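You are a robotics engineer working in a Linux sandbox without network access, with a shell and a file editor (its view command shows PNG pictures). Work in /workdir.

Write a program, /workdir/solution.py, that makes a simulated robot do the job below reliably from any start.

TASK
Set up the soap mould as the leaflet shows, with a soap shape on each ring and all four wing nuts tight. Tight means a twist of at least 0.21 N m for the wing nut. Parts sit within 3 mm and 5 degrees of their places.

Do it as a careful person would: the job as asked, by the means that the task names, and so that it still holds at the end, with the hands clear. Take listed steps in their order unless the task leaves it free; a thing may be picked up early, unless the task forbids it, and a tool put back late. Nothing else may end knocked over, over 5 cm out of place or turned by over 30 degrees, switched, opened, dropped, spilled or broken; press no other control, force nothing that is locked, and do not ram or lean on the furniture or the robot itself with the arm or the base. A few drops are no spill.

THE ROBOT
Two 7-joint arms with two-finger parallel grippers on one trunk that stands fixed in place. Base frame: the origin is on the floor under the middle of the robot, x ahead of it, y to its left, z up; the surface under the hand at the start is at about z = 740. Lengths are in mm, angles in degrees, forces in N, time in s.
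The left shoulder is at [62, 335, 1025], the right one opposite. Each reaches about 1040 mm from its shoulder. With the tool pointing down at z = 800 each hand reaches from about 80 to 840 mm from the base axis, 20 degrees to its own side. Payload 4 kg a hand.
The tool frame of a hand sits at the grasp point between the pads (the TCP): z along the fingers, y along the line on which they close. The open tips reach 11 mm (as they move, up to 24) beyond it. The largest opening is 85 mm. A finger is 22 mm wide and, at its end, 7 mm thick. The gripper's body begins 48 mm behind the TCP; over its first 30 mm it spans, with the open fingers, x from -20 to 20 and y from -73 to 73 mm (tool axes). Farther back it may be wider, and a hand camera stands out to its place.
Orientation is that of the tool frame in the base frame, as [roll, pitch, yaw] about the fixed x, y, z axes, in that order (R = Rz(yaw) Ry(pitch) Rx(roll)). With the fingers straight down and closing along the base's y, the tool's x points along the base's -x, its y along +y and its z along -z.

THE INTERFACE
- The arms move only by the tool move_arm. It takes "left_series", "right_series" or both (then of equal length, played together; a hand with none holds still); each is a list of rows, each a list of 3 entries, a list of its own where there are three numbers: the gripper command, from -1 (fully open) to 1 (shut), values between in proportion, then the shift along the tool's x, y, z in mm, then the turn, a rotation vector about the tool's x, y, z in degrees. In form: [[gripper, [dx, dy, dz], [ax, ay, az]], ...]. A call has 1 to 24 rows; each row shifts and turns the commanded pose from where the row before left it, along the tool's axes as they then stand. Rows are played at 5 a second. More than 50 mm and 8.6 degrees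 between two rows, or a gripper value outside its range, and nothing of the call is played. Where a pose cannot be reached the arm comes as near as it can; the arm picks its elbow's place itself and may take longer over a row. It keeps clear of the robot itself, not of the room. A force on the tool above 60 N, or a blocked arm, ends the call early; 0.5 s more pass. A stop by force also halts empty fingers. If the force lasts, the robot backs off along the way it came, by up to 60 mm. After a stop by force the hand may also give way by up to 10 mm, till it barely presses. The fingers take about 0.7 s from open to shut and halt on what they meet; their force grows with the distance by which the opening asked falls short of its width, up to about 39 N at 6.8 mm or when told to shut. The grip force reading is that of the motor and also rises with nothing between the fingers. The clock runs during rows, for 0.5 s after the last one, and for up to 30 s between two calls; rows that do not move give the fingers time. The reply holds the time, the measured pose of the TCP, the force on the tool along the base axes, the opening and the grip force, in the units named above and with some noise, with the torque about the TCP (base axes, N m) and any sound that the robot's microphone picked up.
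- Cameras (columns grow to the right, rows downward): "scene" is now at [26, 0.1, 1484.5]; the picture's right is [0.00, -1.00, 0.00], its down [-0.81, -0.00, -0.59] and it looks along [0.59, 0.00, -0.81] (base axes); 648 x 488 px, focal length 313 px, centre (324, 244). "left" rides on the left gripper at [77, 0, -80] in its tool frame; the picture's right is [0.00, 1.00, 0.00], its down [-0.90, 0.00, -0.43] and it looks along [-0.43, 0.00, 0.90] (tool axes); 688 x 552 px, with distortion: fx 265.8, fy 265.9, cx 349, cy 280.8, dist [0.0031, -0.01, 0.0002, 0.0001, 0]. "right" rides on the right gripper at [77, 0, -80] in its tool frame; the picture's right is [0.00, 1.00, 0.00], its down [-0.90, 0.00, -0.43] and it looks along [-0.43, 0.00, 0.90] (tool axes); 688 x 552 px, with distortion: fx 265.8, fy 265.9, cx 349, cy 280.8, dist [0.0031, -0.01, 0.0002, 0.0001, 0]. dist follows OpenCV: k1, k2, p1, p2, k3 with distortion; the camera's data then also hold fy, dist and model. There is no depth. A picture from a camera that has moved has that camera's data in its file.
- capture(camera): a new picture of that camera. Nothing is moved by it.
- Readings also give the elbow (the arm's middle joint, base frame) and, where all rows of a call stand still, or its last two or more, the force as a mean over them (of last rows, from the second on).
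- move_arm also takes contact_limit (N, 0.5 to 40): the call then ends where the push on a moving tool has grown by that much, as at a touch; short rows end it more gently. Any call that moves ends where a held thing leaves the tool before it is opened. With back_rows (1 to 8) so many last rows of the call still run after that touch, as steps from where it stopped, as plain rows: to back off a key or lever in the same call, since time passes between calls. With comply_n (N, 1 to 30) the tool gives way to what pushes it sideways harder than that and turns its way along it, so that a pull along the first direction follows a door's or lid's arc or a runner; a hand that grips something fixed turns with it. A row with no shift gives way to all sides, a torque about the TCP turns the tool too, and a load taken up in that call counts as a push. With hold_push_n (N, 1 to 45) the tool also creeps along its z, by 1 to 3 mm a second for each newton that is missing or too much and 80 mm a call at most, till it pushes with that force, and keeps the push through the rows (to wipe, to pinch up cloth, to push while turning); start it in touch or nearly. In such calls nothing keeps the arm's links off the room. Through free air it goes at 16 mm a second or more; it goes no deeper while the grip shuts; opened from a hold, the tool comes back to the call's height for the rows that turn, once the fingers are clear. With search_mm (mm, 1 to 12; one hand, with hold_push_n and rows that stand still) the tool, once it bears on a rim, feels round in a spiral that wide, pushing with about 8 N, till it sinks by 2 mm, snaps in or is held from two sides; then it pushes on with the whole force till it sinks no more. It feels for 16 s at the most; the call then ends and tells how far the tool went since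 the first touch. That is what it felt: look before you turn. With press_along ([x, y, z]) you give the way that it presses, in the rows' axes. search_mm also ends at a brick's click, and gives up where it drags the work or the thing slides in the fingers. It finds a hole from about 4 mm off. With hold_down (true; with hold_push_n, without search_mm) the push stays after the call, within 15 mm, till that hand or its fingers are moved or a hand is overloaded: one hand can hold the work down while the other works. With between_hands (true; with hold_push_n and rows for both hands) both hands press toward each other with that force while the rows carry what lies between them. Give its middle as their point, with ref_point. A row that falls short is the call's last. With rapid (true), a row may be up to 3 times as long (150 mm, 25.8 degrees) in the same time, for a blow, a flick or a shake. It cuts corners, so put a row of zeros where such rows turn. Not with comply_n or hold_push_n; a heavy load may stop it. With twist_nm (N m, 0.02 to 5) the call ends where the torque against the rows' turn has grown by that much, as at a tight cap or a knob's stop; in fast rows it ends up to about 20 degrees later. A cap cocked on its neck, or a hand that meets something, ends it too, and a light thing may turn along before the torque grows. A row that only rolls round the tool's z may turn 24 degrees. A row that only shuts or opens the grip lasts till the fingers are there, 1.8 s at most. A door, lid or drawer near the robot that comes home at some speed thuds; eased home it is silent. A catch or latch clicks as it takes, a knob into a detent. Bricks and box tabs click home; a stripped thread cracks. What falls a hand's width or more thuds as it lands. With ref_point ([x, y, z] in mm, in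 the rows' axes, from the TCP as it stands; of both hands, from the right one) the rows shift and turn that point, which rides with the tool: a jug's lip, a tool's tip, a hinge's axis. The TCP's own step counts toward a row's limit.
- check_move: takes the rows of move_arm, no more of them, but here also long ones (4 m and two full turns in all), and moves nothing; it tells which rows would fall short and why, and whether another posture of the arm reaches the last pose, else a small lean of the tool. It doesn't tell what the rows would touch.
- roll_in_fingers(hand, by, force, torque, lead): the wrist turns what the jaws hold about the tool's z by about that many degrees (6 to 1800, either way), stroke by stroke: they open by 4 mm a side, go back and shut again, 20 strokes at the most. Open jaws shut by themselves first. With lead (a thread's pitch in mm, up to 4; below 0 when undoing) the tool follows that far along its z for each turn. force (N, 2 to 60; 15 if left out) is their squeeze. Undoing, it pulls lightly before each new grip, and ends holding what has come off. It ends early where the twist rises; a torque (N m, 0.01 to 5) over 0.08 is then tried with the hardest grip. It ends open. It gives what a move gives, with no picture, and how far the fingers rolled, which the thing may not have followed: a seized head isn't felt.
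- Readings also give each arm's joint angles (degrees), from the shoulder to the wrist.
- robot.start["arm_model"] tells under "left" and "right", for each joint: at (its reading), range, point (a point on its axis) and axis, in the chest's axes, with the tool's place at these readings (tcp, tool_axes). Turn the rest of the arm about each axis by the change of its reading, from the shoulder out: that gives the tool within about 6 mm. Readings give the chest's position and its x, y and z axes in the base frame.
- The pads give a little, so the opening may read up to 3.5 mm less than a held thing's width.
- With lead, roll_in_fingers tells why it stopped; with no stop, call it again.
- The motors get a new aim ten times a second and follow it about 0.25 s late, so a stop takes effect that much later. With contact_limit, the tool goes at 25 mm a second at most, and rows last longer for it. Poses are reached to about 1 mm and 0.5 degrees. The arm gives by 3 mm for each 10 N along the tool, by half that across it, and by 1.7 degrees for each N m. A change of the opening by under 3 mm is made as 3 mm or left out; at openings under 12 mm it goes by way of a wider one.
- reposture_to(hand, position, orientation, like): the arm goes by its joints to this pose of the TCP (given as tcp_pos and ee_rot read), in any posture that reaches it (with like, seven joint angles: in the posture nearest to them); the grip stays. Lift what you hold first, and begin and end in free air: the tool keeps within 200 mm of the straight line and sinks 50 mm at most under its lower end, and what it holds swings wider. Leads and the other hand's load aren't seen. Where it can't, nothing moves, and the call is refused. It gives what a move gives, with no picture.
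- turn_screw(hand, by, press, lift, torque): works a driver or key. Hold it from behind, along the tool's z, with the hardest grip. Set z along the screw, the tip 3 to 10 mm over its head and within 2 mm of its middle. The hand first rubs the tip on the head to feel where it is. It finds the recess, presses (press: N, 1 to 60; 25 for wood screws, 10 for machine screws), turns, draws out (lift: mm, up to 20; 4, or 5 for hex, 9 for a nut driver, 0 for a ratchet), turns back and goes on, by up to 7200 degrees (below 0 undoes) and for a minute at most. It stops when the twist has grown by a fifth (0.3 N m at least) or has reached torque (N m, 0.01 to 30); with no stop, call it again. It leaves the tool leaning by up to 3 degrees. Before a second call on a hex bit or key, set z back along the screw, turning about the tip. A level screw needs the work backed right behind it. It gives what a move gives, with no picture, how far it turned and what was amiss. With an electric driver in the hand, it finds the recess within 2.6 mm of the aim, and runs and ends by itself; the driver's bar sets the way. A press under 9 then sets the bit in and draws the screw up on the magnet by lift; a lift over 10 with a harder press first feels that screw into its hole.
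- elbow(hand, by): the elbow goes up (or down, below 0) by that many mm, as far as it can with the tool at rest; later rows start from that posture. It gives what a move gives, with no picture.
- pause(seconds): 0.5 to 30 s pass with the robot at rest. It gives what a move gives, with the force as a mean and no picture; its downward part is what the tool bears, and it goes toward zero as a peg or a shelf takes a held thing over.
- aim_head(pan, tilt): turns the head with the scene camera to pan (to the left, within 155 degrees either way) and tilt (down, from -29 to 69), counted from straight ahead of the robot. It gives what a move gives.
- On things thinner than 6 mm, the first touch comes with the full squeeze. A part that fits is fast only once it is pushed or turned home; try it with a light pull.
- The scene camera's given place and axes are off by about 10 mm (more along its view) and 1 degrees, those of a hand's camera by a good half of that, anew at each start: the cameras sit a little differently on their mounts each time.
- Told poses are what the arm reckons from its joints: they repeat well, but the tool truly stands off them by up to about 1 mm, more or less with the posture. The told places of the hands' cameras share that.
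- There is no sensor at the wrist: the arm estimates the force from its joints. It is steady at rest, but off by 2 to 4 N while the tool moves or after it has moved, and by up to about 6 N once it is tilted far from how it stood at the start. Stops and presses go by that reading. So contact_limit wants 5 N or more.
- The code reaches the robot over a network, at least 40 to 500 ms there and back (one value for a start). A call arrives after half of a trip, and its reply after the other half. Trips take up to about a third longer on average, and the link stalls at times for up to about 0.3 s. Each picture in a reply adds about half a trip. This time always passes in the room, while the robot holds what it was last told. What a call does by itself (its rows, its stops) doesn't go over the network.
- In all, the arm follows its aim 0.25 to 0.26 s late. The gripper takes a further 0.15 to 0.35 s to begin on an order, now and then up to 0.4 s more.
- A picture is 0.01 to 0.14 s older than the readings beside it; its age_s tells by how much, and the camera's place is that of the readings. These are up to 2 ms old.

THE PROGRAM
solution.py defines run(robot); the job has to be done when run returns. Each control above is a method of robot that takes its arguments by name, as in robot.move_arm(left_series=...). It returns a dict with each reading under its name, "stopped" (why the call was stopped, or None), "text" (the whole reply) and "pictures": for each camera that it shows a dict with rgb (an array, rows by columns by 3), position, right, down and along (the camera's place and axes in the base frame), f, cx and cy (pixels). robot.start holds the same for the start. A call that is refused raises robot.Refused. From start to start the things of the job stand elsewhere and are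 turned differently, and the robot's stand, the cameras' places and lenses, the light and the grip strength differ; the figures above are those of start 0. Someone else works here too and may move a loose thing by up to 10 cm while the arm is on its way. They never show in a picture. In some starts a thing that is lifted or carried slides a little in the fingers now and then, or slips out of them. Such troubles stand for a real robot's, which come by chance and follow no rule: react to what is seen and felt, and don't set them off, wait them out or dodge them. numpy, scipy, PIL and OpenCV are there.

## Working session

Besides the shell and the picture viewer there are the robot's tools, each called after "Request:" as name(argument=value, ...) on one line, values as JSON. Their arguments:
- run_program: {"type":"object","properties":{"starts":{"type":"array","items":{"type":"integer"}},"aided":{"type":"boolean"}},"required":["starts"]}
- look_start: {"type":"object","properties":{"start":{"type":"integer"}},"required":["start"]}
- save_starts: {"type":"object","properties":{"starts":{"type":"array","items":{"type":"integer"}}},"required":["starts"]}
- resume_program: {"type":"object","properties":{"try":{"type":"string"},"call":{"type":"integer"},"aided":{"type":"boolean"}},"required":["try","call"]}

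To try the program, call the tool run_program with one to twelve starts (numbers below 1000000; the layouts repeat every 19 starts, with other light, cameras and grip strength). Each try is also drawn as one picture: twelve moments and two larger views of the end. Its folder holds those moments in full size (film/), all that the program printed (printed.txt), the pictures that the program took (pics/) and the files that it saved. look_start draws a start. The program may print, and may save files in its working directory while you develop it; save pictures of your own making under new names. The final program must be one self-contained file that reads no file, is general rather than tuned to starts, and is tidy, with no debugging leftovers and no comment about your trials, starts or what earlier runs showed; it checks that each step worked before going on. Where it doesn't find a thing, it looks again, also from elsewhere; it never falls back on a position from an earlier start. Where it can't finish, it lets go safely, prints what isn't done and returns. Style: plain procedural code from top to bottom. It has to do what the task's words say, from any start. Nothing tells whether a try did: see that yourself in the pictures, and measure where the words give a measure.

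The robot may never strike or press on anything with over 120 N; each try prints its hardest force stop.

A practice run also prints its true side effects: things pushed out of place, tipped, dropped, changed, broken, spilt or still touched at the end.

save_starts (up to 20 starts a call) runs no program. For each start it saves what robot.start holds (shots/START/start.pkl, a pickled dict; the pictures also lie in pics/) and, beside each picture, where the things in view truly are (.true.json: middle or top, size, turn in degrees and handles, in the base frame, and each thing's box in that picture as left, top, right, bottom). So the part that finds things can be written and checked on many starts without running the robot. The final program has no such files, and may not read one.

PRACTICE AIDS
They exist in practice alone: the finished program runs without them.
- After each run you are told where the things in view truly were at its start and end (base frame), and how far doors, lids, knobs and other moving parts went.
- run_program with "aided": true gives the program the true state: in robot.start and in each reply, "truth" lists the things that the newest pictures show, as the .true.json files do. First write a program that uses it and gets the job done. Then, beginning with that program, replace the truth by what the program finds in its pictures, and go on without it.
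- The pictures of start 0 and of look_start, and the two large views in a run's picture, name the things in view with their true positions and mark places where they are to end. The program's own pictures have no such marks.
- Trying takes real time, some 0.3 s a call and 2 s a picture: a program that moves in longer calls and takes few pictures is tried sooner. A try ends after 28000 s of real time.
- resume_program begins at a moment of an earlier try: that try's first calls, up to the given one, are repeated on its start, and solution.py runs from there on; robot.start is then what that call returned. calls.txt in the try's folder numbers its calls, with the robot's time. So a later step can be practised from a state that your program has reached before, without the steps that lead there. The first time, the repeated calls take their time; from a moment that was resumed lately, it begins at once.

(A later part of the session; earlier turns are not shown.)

View /workdir/runs/023_start13/film.png

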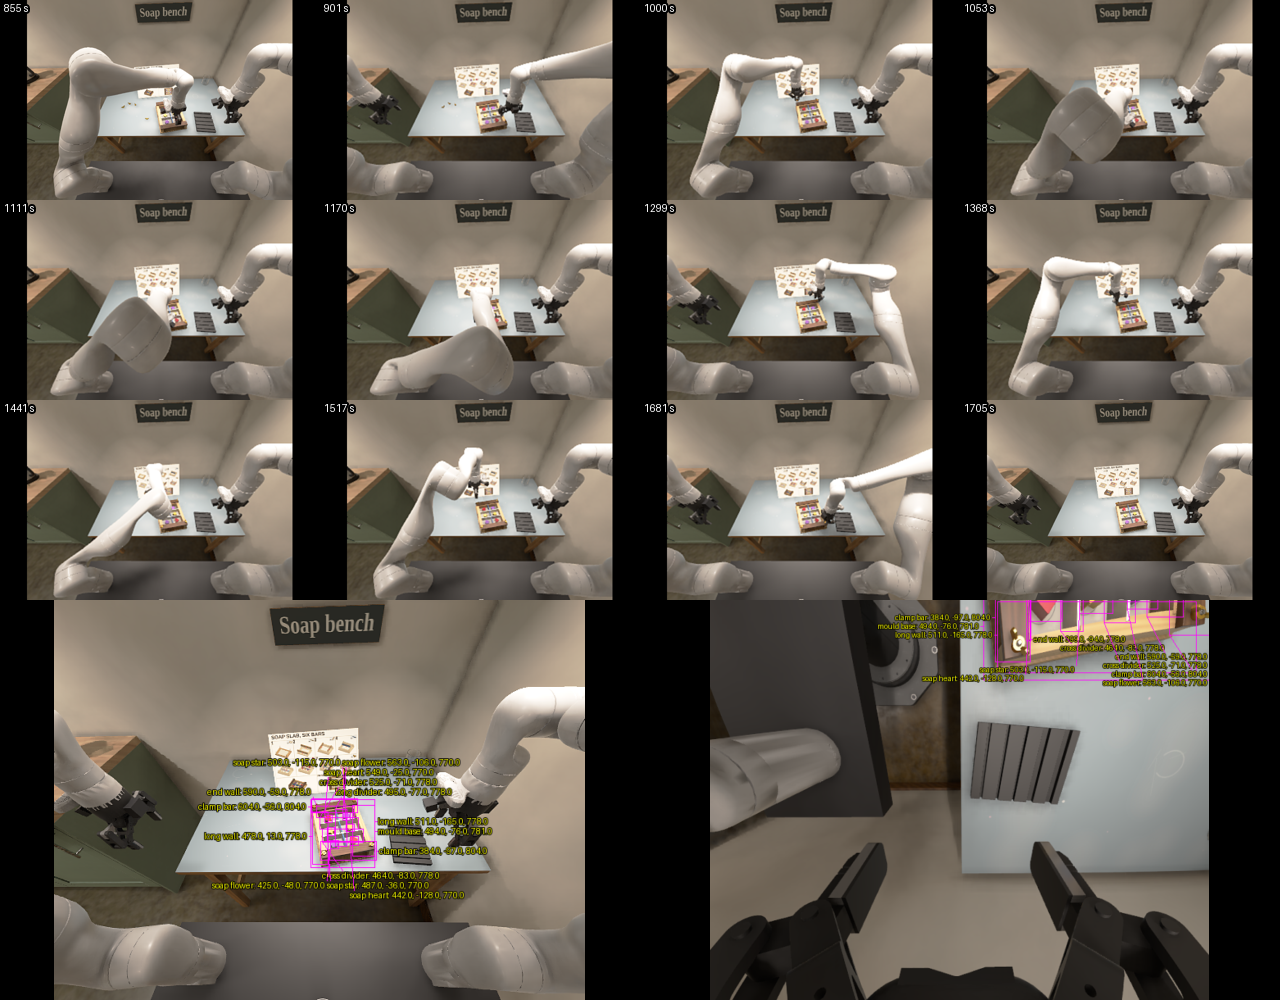

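```bash
cd /workdir; ls; ls src dev runs; wc -l src/*.py; cat dev/build.sh
```

```text
dev
pics
runs
shots
solution.py
src
start0
dev:
build.sh
cam0.py
caps.py
cmd.py
dims.py
dims2.py
exp1.py
exp2.py
expo.py
g.png
g2.png
grid.py
harness.py
joints.py
jumps.py
lib0.py
lib1.py
m1.png
m2.png
main.py
mont.py
replay.py
slides.py
state.py
t1.py
t10.py
t11.py
t12.py
t13.py
t2.py
t3.py
t4.py
t5.py
t6.py
t7.py
t8.py
t9.py

runs:
002_start1
003_start0
004_start0
005_start11
005_start5
006_start0
007_start0
007_start10
007_start13
007_start5
008_start0
008_start9
010_start10
010_start13
011_start10
011_start13
011_start5
012_start10
012_start13
012_start5
013_start10
013_start13
013_start5
014_start10
014_start13
014_start5
015_start13
016_start13
017_start13
018_start13
019_start13
020_start13
021_start13
022_start13
023_start13

src:
a_parts.py
b_arms.py
c_see.py
d_survey.py
e_grip.py
f_handle.py
g_nuts.py
z_run.py
  261 src/a_parts.py
  203 src/b_arms.py
  320 src/c_see.py
  221 src/d_survey.py
  101 src/e_grip.py
  261 src/f_handle.py
   85 src/g_nuts.py
   32 src/z_run.py
 1484 total
#!/bin/bash
# build.sh [final | dev [extra python lines]]
cd /workdir
cat src/[a-z]_*.py > dev/main.py
if [ "$1" = final ]; then grep -v "# dev$" dev/main.py > solution.py; else cat dev/main.py dev/harness.py > solution.py; echo "$2" >> solution.py; fi
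python3 -c "import ast;ast.parse(open('solution.py').read())"
```

```bash
cd /workdir; cat src/a_parts.py src/b_arms.py
```

```text
"""Sets up the soap mould as its leaflet shows.

The hand cameras are calibrated on the mould base. Each part is then found by its
colour and outline, measured by fitting its edges, gripped, measured again in the
hand, lined up over its place and felt home. Lengths are in mm, angles in degrees.
"""
from itertools import product

import cv2
import numpy as np
from scipy.optimize import least_squares
from scipy.spatial.transform import Rotation

TABLE = 740.0       # height of the table top
FLOOR = 18.0        # heights from here on are over the underside of the mould base
LINER = 18.3
RIM = 58.0
CLAMP_TOP = 70.0
THREAD = 76.0       # how far down a nut slides on its stud before the thread takes it
STUD_TOP = 83.0
RACK = 8.0          # how far the rack holds its parts over the table
STUDS = [(x, y) for x in (-112, 112) for y in (-90, 90)]
RINGS = np.array([(x, y) for x in (-62, 0, 62) for y in (-41, 41)])
HANDS = ('left', 'right')
SIDE = {'left': 1, 'right': -1}
OTHER = {'left': 'right', 'right': 'left'}

arms = {}           # what is known of each arm and its camera
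things = []         # what is known of the things on the table


class Trouble(Exception):
    """A step did not work."""


# ---------------------------------------------------------------- poses

def frame(position=(0, 0, 0), yaw=0.0, pitch=0.0):
    pose = np.eye(4)
    pose[:3, :3] = Rotation.from_euler('yz', [pitch, yaw], degrees=True).as_matrix()
    pose[:3, 3] = position
    return pose


def tool_frame(position, azimuth, lean=0.0):
    """Fingers down with the camera on the side of azimuth; a lean turns its view away from them."""
    return frame(position, azimuth, -lean) @ np.diag([1.0, -1, -1, 1])


def apply(pose, points):
    return np.asarray(points, float) @ pose[:3, :3].T + pose[:3, 3]


def inverse(pose):
    return np.linalg.inv(pose)


def shifted(pose, shift):
    return frame(shift) @ pose


def raised(pose, height):
    return shifted(pose, (0, 0, height))


def twisted(pose, twist):
    """The pose after a shift and a turn (radians) about its own origin, both in base axes."""
    result = shifted(pose, twist[:3])
    result[:3, :3] = Rotation.from_rotvec(twist[3:]).as_matrix() @ pose[:3, :3]
    return result


def twist_between(start, end):
    turn = Rotation.from_matrix(end[:3, :3] @ start[:3, :3].T).as_rotvec()
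    return np.r_[end[:3, 3] - start[:3, 3], turn]


def yaw_of(pose):
    return np.degrees(np.arctan2(pose[1, 0], pose[0, 0]))


def wrap(angle, period=360.0):
    return (angle + period / 2) % period - period / 2


def distance(a, b, lever):
    """How far two poses differ, a turn counting by its effect at this lever."""
    return np.linalg.norm(twist_between(a, b) * np.repeat((1, lever), 3))


def apart(a, b):
    return np.linalg.norm(a[:2, 3] - b[:2, 3])


# ---------------------------------------------------------------- the parts
# A part's frame has its origin under its middle, x along its length and z up.

def rectangle(x, y):
    return np.array([(-x, -y), (x, -y), (x, y), (-x, y)], float)


def arc(x, y, radius, start=0, end=360, count=20):
    angles = np.radians(np.linspace(start, end, count, endpoint=end - start < 360))
    return np.c_[x + radius * np.cos(angles), y + radius * np.sin(angles)]


def turned_copies(points, count):
    spatial = np.c_[points, np.zeros(len(points))]
    return np.vstack([apply(frame(yaw=360 * k / count), spatial)[:, :2] for k in range(count)])


def loop(outline, z, weight=1.0):
    """Edges round an outline, as rows of start, end and weight."""
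    points = np.c_[outline, np.full(len(outline), z)]
    return np.c_[points, np.roll(points, -1, 0), np.full(len(points), weight)]


def prism(outline, low, high, low_weight=0.3):
    count = len(outline)
    uprights = np.c_[outline, np.full(count, low), outline, np.full(count, high), np.full(count, 0.6)]
    return np.vstack([loop(outline, high), loop(outline, low, low_weight), uprights])


def plate(profile, half_thickness):
    """Edges of an upright plate with this side view."""
    edges = prism(np.array(profile, float), -half_thickness, half_thickness)[:, [0, 2, 1, 3, 5, 4, 6]]
    edges[:, 6] = np.where(np.maximum(edges[:, 2], edges[:, 5]) > 0, 1.0, 0.3)
    return edges


def part(top, height, colour, period, edges, solids, posts=(), bulk=None):
    """top: outline seen from above; period: the turn after which it looks the same; solids: boxes
    that hide what lies behind them; posts: upright cylinders; bulk: boxes to keep the hand out of."""
    bulk = bulk or [(*top.min(0), 0, *top.max(0), height)]
    bulk += [(x - radius, y - radius, 0, x + radius, y + radius, high + 2) for x, y, radius, _, high in posts]
    return dict(top=top, height=height, colour=colour, period=period, edges=edges,
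                solids=np.array(solids, float), posts=posts, bulk=np.array(bulk, float))


def wall(half_length, half_width, grooves, holes):
    outline = [(-half_length, -half_width), (half_length, -half_width), (half_length, half_width)]
    solids, last = [(-half_length, -half_width, 0, half_length, half_width - 5, 40)], half_length
    for middle, half in grooves:
        outline += [(middle + half, half_width), (middle + half, half_width - 5),
                    (middle - half, half_width - 5), (middle - half, half_width)]
        solids.append((middle + half, 0, 0, last, half_width, 40))
        last = middle - half
    outline.append((-half_length, half_width))
    solids.append((-half_length, 0, 0, last, half_width, 40))
    edges = np.vstack([prism(np.array(outline, float), 0, 40)] + [loop(arc(x, 0, 3.5), 40) for x in holes])
    return part(rectangle(half_length, half_width), 40, 'pine', 360, edges, solids)


def divider(colour, stretches):
    """stretches: from where to where the plate has which lower and upper edge."""
    profile = [(x, low) for *ends, low, _ in stretches for x in ends]
    profile += [(x, high) for *ends, _, high in stretches for x in ends][::-1]
    profile = [point for point, before in zip(profile, [None] + profile) if point != before]
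    solids = [(start, -1.8, low, end, 1.8, high) for start, end, low, high in stretches]
    return part(rectangle(stretches[-1][1], 2), 40, colour, 180, plate(profile, 1.8), solids)


def soap(outline, colour, period):
    middles = (outline + np.roll(outline, -1, 0)) / 2
    core = [(min(x, 0), min(y, 0), 0, max(x, 0), max(y, 0), 24) for x, y in middles[::3] * 0.9]
    edges = np.vstack([loop(outline, 24), loop(outline, 0, 0.3)])
    return part(outline, 24, colour, period, edges, core + [(-6, -6, 0, 6, 6, 24)])


def wing_nut():
    wing = np.array([(7.3, 1.3), (16.4, 9.1), (16.4, 15.1), (14.3, 17.6), (9.8, 17.6), (5.3, 9)])
    wings = [np.delete(plate(wing * (side, 1), 1.6), [5, 11], 0) for side in (1, -1)]
    edges = np.vstack([loop(arc(0, 0, 7.5), 9), loop(arc(0, 0, 3.3), 9), loop(arc(0, 0, 7.5), 0, 0.4)] + wings)
    solids = [(-x, -y, 0, x, y, 9) for x, y in arc(0, 0, 7.5, 15, 75, 5)]
    for inner, outer, low, high in ((7, 9.5, 4, 11), (8, 12, 5.5, 13.2), (10, 14, 7.6, 17.2), (14, 16.1, 9, 14)):
        solids += [(inner, -1.6, low, outer, 1.6, high), (-outer, -1.6, low, -inner, 1.6, high)]
    top = turned_copies(np.array([(16.3, 2), (6.5, 3), (3, 7.3), (-3, 7.3), (-6.5, 3), (-16.3, 2)]), 2)
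    return part(top, 9, 'brass', 180, edges, solids, [(0, 0, 7.5, 1, 8)], [(-16.4, -2, 0, 16.4, 2, 17.6)])


def on_sheet(points):
    """Points of the leaning leaflet, given to the right of and up from the middle of its foot."""
    right, up = np.moveaxis(np.asarray(points, float), -1, 0)
    return np.stack([up * np.sin(np.radians(30)), -right, 4 + up * np.cos(np.radians(30))], -1)


SHEET = on_sheet(rectangle(210, 148.5) + (0, 148.5))
PARTS = {
    'base': part(rectangle(132, 106), FLOOR, 'busy', 180,
                 np.vstack([loop(rectangle(90, 79), LINER), loop(rectangle(131.4, 105.4), FLOOR - 0.5, 0.7)]),
                 [(-131, -105, 0, 131, 105, FLOOR - 1)], [(x, y, 3, FLOOR + 3, STUD_TOP - 2) for x, y in STUDS]),
    'leaflet': part(rectangle(40, 210) + (40, 0), 4, 'white', 360,
                    np.c_[SHEET, np.roll(SHEET, -1, 0), np.ones(4)],
                    [(k * 15 + 15, -210, 0, 170, 210, k * 26 + 26) for k in range(10)],
                    bulk=[(k * 15 - 8, -218, 0, 180, 218, k * 26 + 30) for k in range(10)]),
    'rack': part(rectangle(70, 92), 15, None, 180, None, [(-66, -80, 0, 66, 80, 14)]),
    'long wall': wall(127, 10, [(97, 6.5), (31, 2.5), (-31, 2.5), (-97, 6.5)], (-112, 112)),
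    'end wall': wall(84, 5.7, [(0, 2.5)], ()),
    'long divider': divider('blue', [(-95, -33.5, 0, 39.7), (-33.5, -28.5, 0, 19.5), (-28.5, 28.5, 0, 39.7),
                                     (28.5, 33.5, 0, 19.5), (33.5, 95, 0, 39.7)]),
    'cross divider': divider('white', [(-84, -2.5, 0, 39.7), (-2.5, 2.5, 20.5, 39.7), (2.5, 84, 0, 39.7)]),
    'clamp bar': part(rectangle(101, 16), 12, 'brown', 180,
                      np.vstack([prism(rectangle(100.9, 15.9), 0, 12), loop(arc(-90, 0, 3.75), 12),
                                 loop(arc(90, 0, 3.75), 12)]), [(-100.9, -15.9, 0, 100.9, 15.9, 12)]),
    'heart': soap(np.vstack([[(0, -15.5)], arc(8, 6.5, 9, -42, 150, 12), arc(-8, 6.5, 9, 30, 222, 12)]), 'red', 360),
    'star': soap(turned_copies(np.vstack([arc(0, 14.9, 2.1, 20, 160, 4), [(-5.5, 7.5)]]), 5), 'yellow', 72),
    'flower': soap(turned_copies(arc(0, 10.3, 6.2, 4, 176, 7)[:-1], 6), 'purple', 60),
    'stud': part(arc(0, 0, 3), 13, None, 360, np.vstack([loop(arc(0, 0, 2.1), 13), loop(arc(0, 0, 3), 0, 0.3)]),
                 [(-x, -y, 0, x, y, 9.5) for x, y in arc(0, 0, 3, 20, 70, 3)], [(0, 0, 3, 0, 9.5)]),
    'wing nut': wing_nut(),
}
SOAPS = ('heart', 'star', 'flower')
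RACKED = ('end wall', 'long divider', 'cross divider')


def is_small(kind):
    return np.abs(PARTS[kind]['top']).max() < 30


def finger_tip(opening):
    """How far the tips reach beyond the TCP."""
    return 24.3 - 57.15 * (1 - np.sqrt(1 - ((opening / 2 - 5) / 57.15) ** 2))


def hand_boxes(opening):
    """The gripper as boxes in the tool frame."""
    tip, inner = finger_tip(opening), opening / 2
    finger = [(-11, inner, tip - 38, 11, inner + 7.5, tip), (-8, inner, tip - 38, 8, inner + 14, tip - 15),
              (-18, inner / 2 + 10, -60, 18, inner + 22, tip - 40), (-12, inner, -75, 12, inner / 2 + 52, tip - 44)]
    mirrored = [(x0, -y1, z0, x1, -y0, z1) for x0, y0, z0, x1, y1, z1 in finger]
    return np.array(finger + mirrored + [(-24, -40, -75, 24, 40, -55)])


WRIST_BOXES = np.array([(45, -25, -115, 105, 25, -62), (-48, -48, -330, 48, 48, -75)])


def corners(box):
    return np.array([(box[i], box[j], box[k]) for i in (0, 3) for j in (1, 4) for k in (2, 5)], float)


def thing(kind, pose, placed=False):
    return dict(kind=kind, pose=pose, placed=placed)


def all_of(*kinds):
    return [t for t in things if t['kind'] in kinds]


def loose(*kinds):
    return [t for t in all_of(*kinds) if not t['placed']]


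def mould():
    """The base and all that is set on it."""
    return all_of('base') + [t for t in things if t['placed']]


def others(*left_out):
    return [t for t in things if not any(t is gone for gone in left_out)]


# ---------------------------------------------------------------- the arms

ELBOW_BIAS = {'left': 5.0, 'right': 20.0}   # keeps the right elbow in, off the room's wall
CARRY = TABLE + 150                         # height of the TCP on its ways
REST = {'left': (330, 480, 1030), 'right': (330, -335, 1030)}
STILL = [0.0, 0.0, 0.0]
SHORT = 'unable to reach its goal'


def note(reply):
    for hand in HANDS:
        pose = frame(reply[hand + '_tcp_pos'])
        pose[:3, :3] = Rotation.from_euler('xyz', reply[hand + '_ee_rot'], degrees=True).as_matrix()
        arms[hand].update(tool=pose, joints=np.array(reply[hand + '_joint angles']),
                          width=reply[hand + '_grip_width'], twist=reply[hand + '_wrist_torque'][2])
        arms[hand]['force'] = np.array(reply[hand + '_wrist_force'])  # dev
    return reply


def forward(hand, joints):
    """The tool's pose, and each joint's axis and a point on it."""
    model, pose, axes, points = arms[hand]['model'], arms[hand]['chest'], [], []
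    given = np.array(model['axis']) / np.linalg.norm(model['axis'], axis=1)[:, None]
    turns = Rotation.from_rotvec(given * np.radians(joints - model['at'])[:, None]).as_matrix()
    for axis, point, turn in zip(given, np.array(model['point']), turns):
        axes.append(pose[:3, :3] @ axis)
        points.append(apply(pose, point))
        step = np.eye(4)
        step[:3, :3], step[:3, 3] = turn, point - turn @ point
        pose = pose @ step
    tool = np.eye(4)
    tool[:3, :3], tool[:3, 3] = np.array(model['tool_axes']).T, model['tcp']
    return pose @ tool, np.array(axes), np.array(points)


def elbow(hand, joints):
    return forward(hand, joints)[2][3]


def wrist(pose):
    return apply(pose, (0, 0, -310))


def bearing(hand, pose):
    """The direction from the shoulder to the wrist."""
    offset = wrist(pose) - arms[hand]['shoulder']
    return np.degrees(np.arctan2(offset[1], offset[0]))


def wrist_turn(hand, pose):
    """How far the camera is turned from pointing away from the shoulder, in the last joint's sense."""
    return -SIDE[hand] * wrap(yaw_of(pose) - bearing(hand, pose))


def present_turn(hand):
    last = arms[hand]['joints'][6]
    return last + wrap(wrist_turn(hand, arms[hand]['tool']) - last)


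def posture(hand, pose):
    """Joint angles with the elbow up, and how near they come to a limit (below 0: out of reach)."""
    turn = wrist_turn(hand, pose)
    joints = np.array([-SIDE[hand] * bearing(hand, pose), 35, ELBOW_BIAS[hand] - 0.24 * turn, 85, 0, 60, turn])
    for _ in range(25):
        tool, axes, points = forward(hand, joints)
        error = twist_between(tool, pose) * (1, 1, 1, 300, 300, 300)
        if np.linalg.norm(error) < 0.5:
            break
        jacobian = np.vstack([np.cross(axes, tool[:3, 3] - points).T, 300 * axes.T])
        jacobian[:, 2] = 0
        step = np.linalg.solve(jacobian.T @ jacobian + 25 * np.eye(7), jacobian.T @ error)
        joints = joints + np.degrees(np.clip(step, -0.4, 0.4))
    limits = np.array(arms[hand]['model']['range'])
    margin = np.minimum(joints - limits[:, 0], limits[:, 1] - joints).min()
    return joints, margin - np.linalg.norm(error)


def grip_for(opening):
    return float(np.clip(1 - 2 * opening / 85, -1, 1))


def steps_to(start, end, turn=None, length=45.0, angle=8.0):
    """Poses on the straight way, turning about the vertical by turn if it is given."""
    turn = wrap(yaw_of(end) - yaw_of(start)) if turn is None else turn
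    rest = Rotation.from_matrix((frame(yaw=turn) @ start)[:3, :3].T @ end[:3, :3]).as_rotvec()
    shift = end[:3, 3] - start[:3, 3]
    count = int(max(1, np.ceil(np.linalg.norm(shift) / length),
                    np.ceil((abs(turn) + np.degrees(np.linalg.norm(rest))) / angle)))
    poses = []
    for share in np.arange(1, count + 1) / count:
        pose = frame(start[:3, 3] + share * shift, share * turn)
        pose[:3, :3] = pose[:3, :3] @ start[:3, :3] @ Rotation.from_rotvec(share * rest).as_matrix()
        poses.append(pose)
    return poses


def play(robot, hand, rows, **options):
    """Plays rows of shift and turn. Returns why the hand stopped short, or None."""
    for first in range(0, len(rows), 24):
        series = [[arms[hand]['grip'], *row] for row in rows[first:first + 24]]
        stopped = note(robot.move_arm(**{hand + '_series': series}, **options))['stopped']
        if stopped:
            return stopped


def follow(robot, hand, goals, **options):
    """Goes through these poses. Returns why the hand stopped short, or None."""
    goals = list(goals)
    while goals:
        rows, last = [], arms[hand]['tool']
        while goals and len(rows) < 24:
            for pose in steps_to(last, goals.pop(0), length=48, angle=8.4):
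                step, last = inverse(last) @ pose, pose
                rows.append([step[:3, 3].tolist(), Rotation.from_matrix(step[:3, :3]).as_rotvec(degrees=True).tolist()])
        stopped = play(robot, hand, rows, **options)
        if stopped or distance(arms[hand]['tool'], last, 150) > 10:
            return stopped or SHORT


def move(robot, hand, goal, length=45.0, **options):
    return follow(robot, hand, steps_to(arms[hand]['tool'], goal, length=length), **options)


def check(stopped):
    if stopped:
        raise Trouble('the hand was ' + stopped)


def set_grip(robot, hand, opening):
    arms[hand]['grip'] = grip_for(opening)
    play(robot, hand, [[STILL, STILL]])


def holding(hand):
    return arms[hand]['grip'] == 1 and arms[hand]['width'] > 2


def front_of_leaflet():
    return min([t['pose'][0, 3] - 90 for t in all_of('leaflet')], default=np.inf)


def way_to(hand, goal):
    """Up, back from the leaflet, across with the wrist turning the way it can, forward and down."""
    start = arms[hand]['tool']
    turn = (bearing(hand, goal) - SIDE[hand] * wrist_turn(hand, goal)
            - bearing(hand, start) + SIDE[hand] * present_turn(hand))
    front = np.inf if apart(start, goal) < 60 and abs(turn) < 30 else front_of_leaflet()
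    high = [raised(pose, max(0, CARRY - pose[2, 3])) for pose in (start, goal)]
    back = [shifted(pose, (min(0, front - pose[0, 3]), 0, 0)) for pose in high]
    across = steps_to(back[0], back[1], turn, length=40)
    shoulder = arms[hand]['shoulder'][:2]
    near = min([270] + [np.linalg.norm(wrist(pose)[:2] - shoulder) for pose in back])
    for pose in across:
        offset = wrist(pose)[:2] - shoulder
        pose[:2, 3] += offset * max(0, near / np.linalg.norm(offset) - 1)
    poses = []
    for leg in (steps_to(start, high[0]), steps_to(high[0], back[0]), across, steps_to(back[1], high[1]),
                steps_to(high[1], goal)):
        last = poses[-1] if poses else start
        if len(leg) > 1 or not np.allclose(leg[0], last, atol=1e-3):
            poses += ([last] if poses else []) + leg
    return poses or [goal]


def straighten(robot, hand, pose):
    """Goes to this pose by the joints, in the planned posture."""
    angles = Rotation.from_matrix(pose[:3, :3]).as_euler('xyz', degrees=True)
    note(robot.reposture_to(hand=hand, position=pose[:3, 3].tolist(), orientation=angles.tolist(),
                            like=posture(hand, pose)[0].tolist()))


def aloft(hand, pose):
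    """An easy pose high over the table, on the way to or from this one."""
    across = SIDE[hand] * np.clip(SIDE[hand] * pose[1, 3], 50, 330)
    return tool_frame((420, across, TABLE + 290), yaw_of(pose))


def travel(robot, hand, goal):
    """Goes to a pose through free air, with the other hand out of the way."""
    park(robot, OTHER[hand])
    arms[hand]['parked'] = False
    stopped = follow(robot, hand, way_to(hand, goal))
    if stopped == SHORT:
        print('      SHORT', hand, goal[:3, 3].round(), arms[hand]['tool'][:3, 3].round(), arms[hand]['joints'])  # dev
        follow(robot, hand, way_to(hand, aloft(hand, arms[hand]['tool'])))
        straighten(robot, hand, aloft(hand, goal))
        stopped = follow(robot, hand, way_to(hand, goal))
    check(stopped)


def rest_pose(hand):
    return tool_frame(REST[hand], 90)


def park(robot, hand):
    if not arms[hand]['parked']:
        rest = rest_pose(hand)
        stopped = follow(robot, hand, way_to(hand, rest))
        if stopped or np.linalg.norm(elbow(hand, arms[hand]['joints']) - elbow(hand, posture(hand, rest)[0])) > 50:
            straighten(robot, hand, rest)
        arms[hand]['parked'] = True
```

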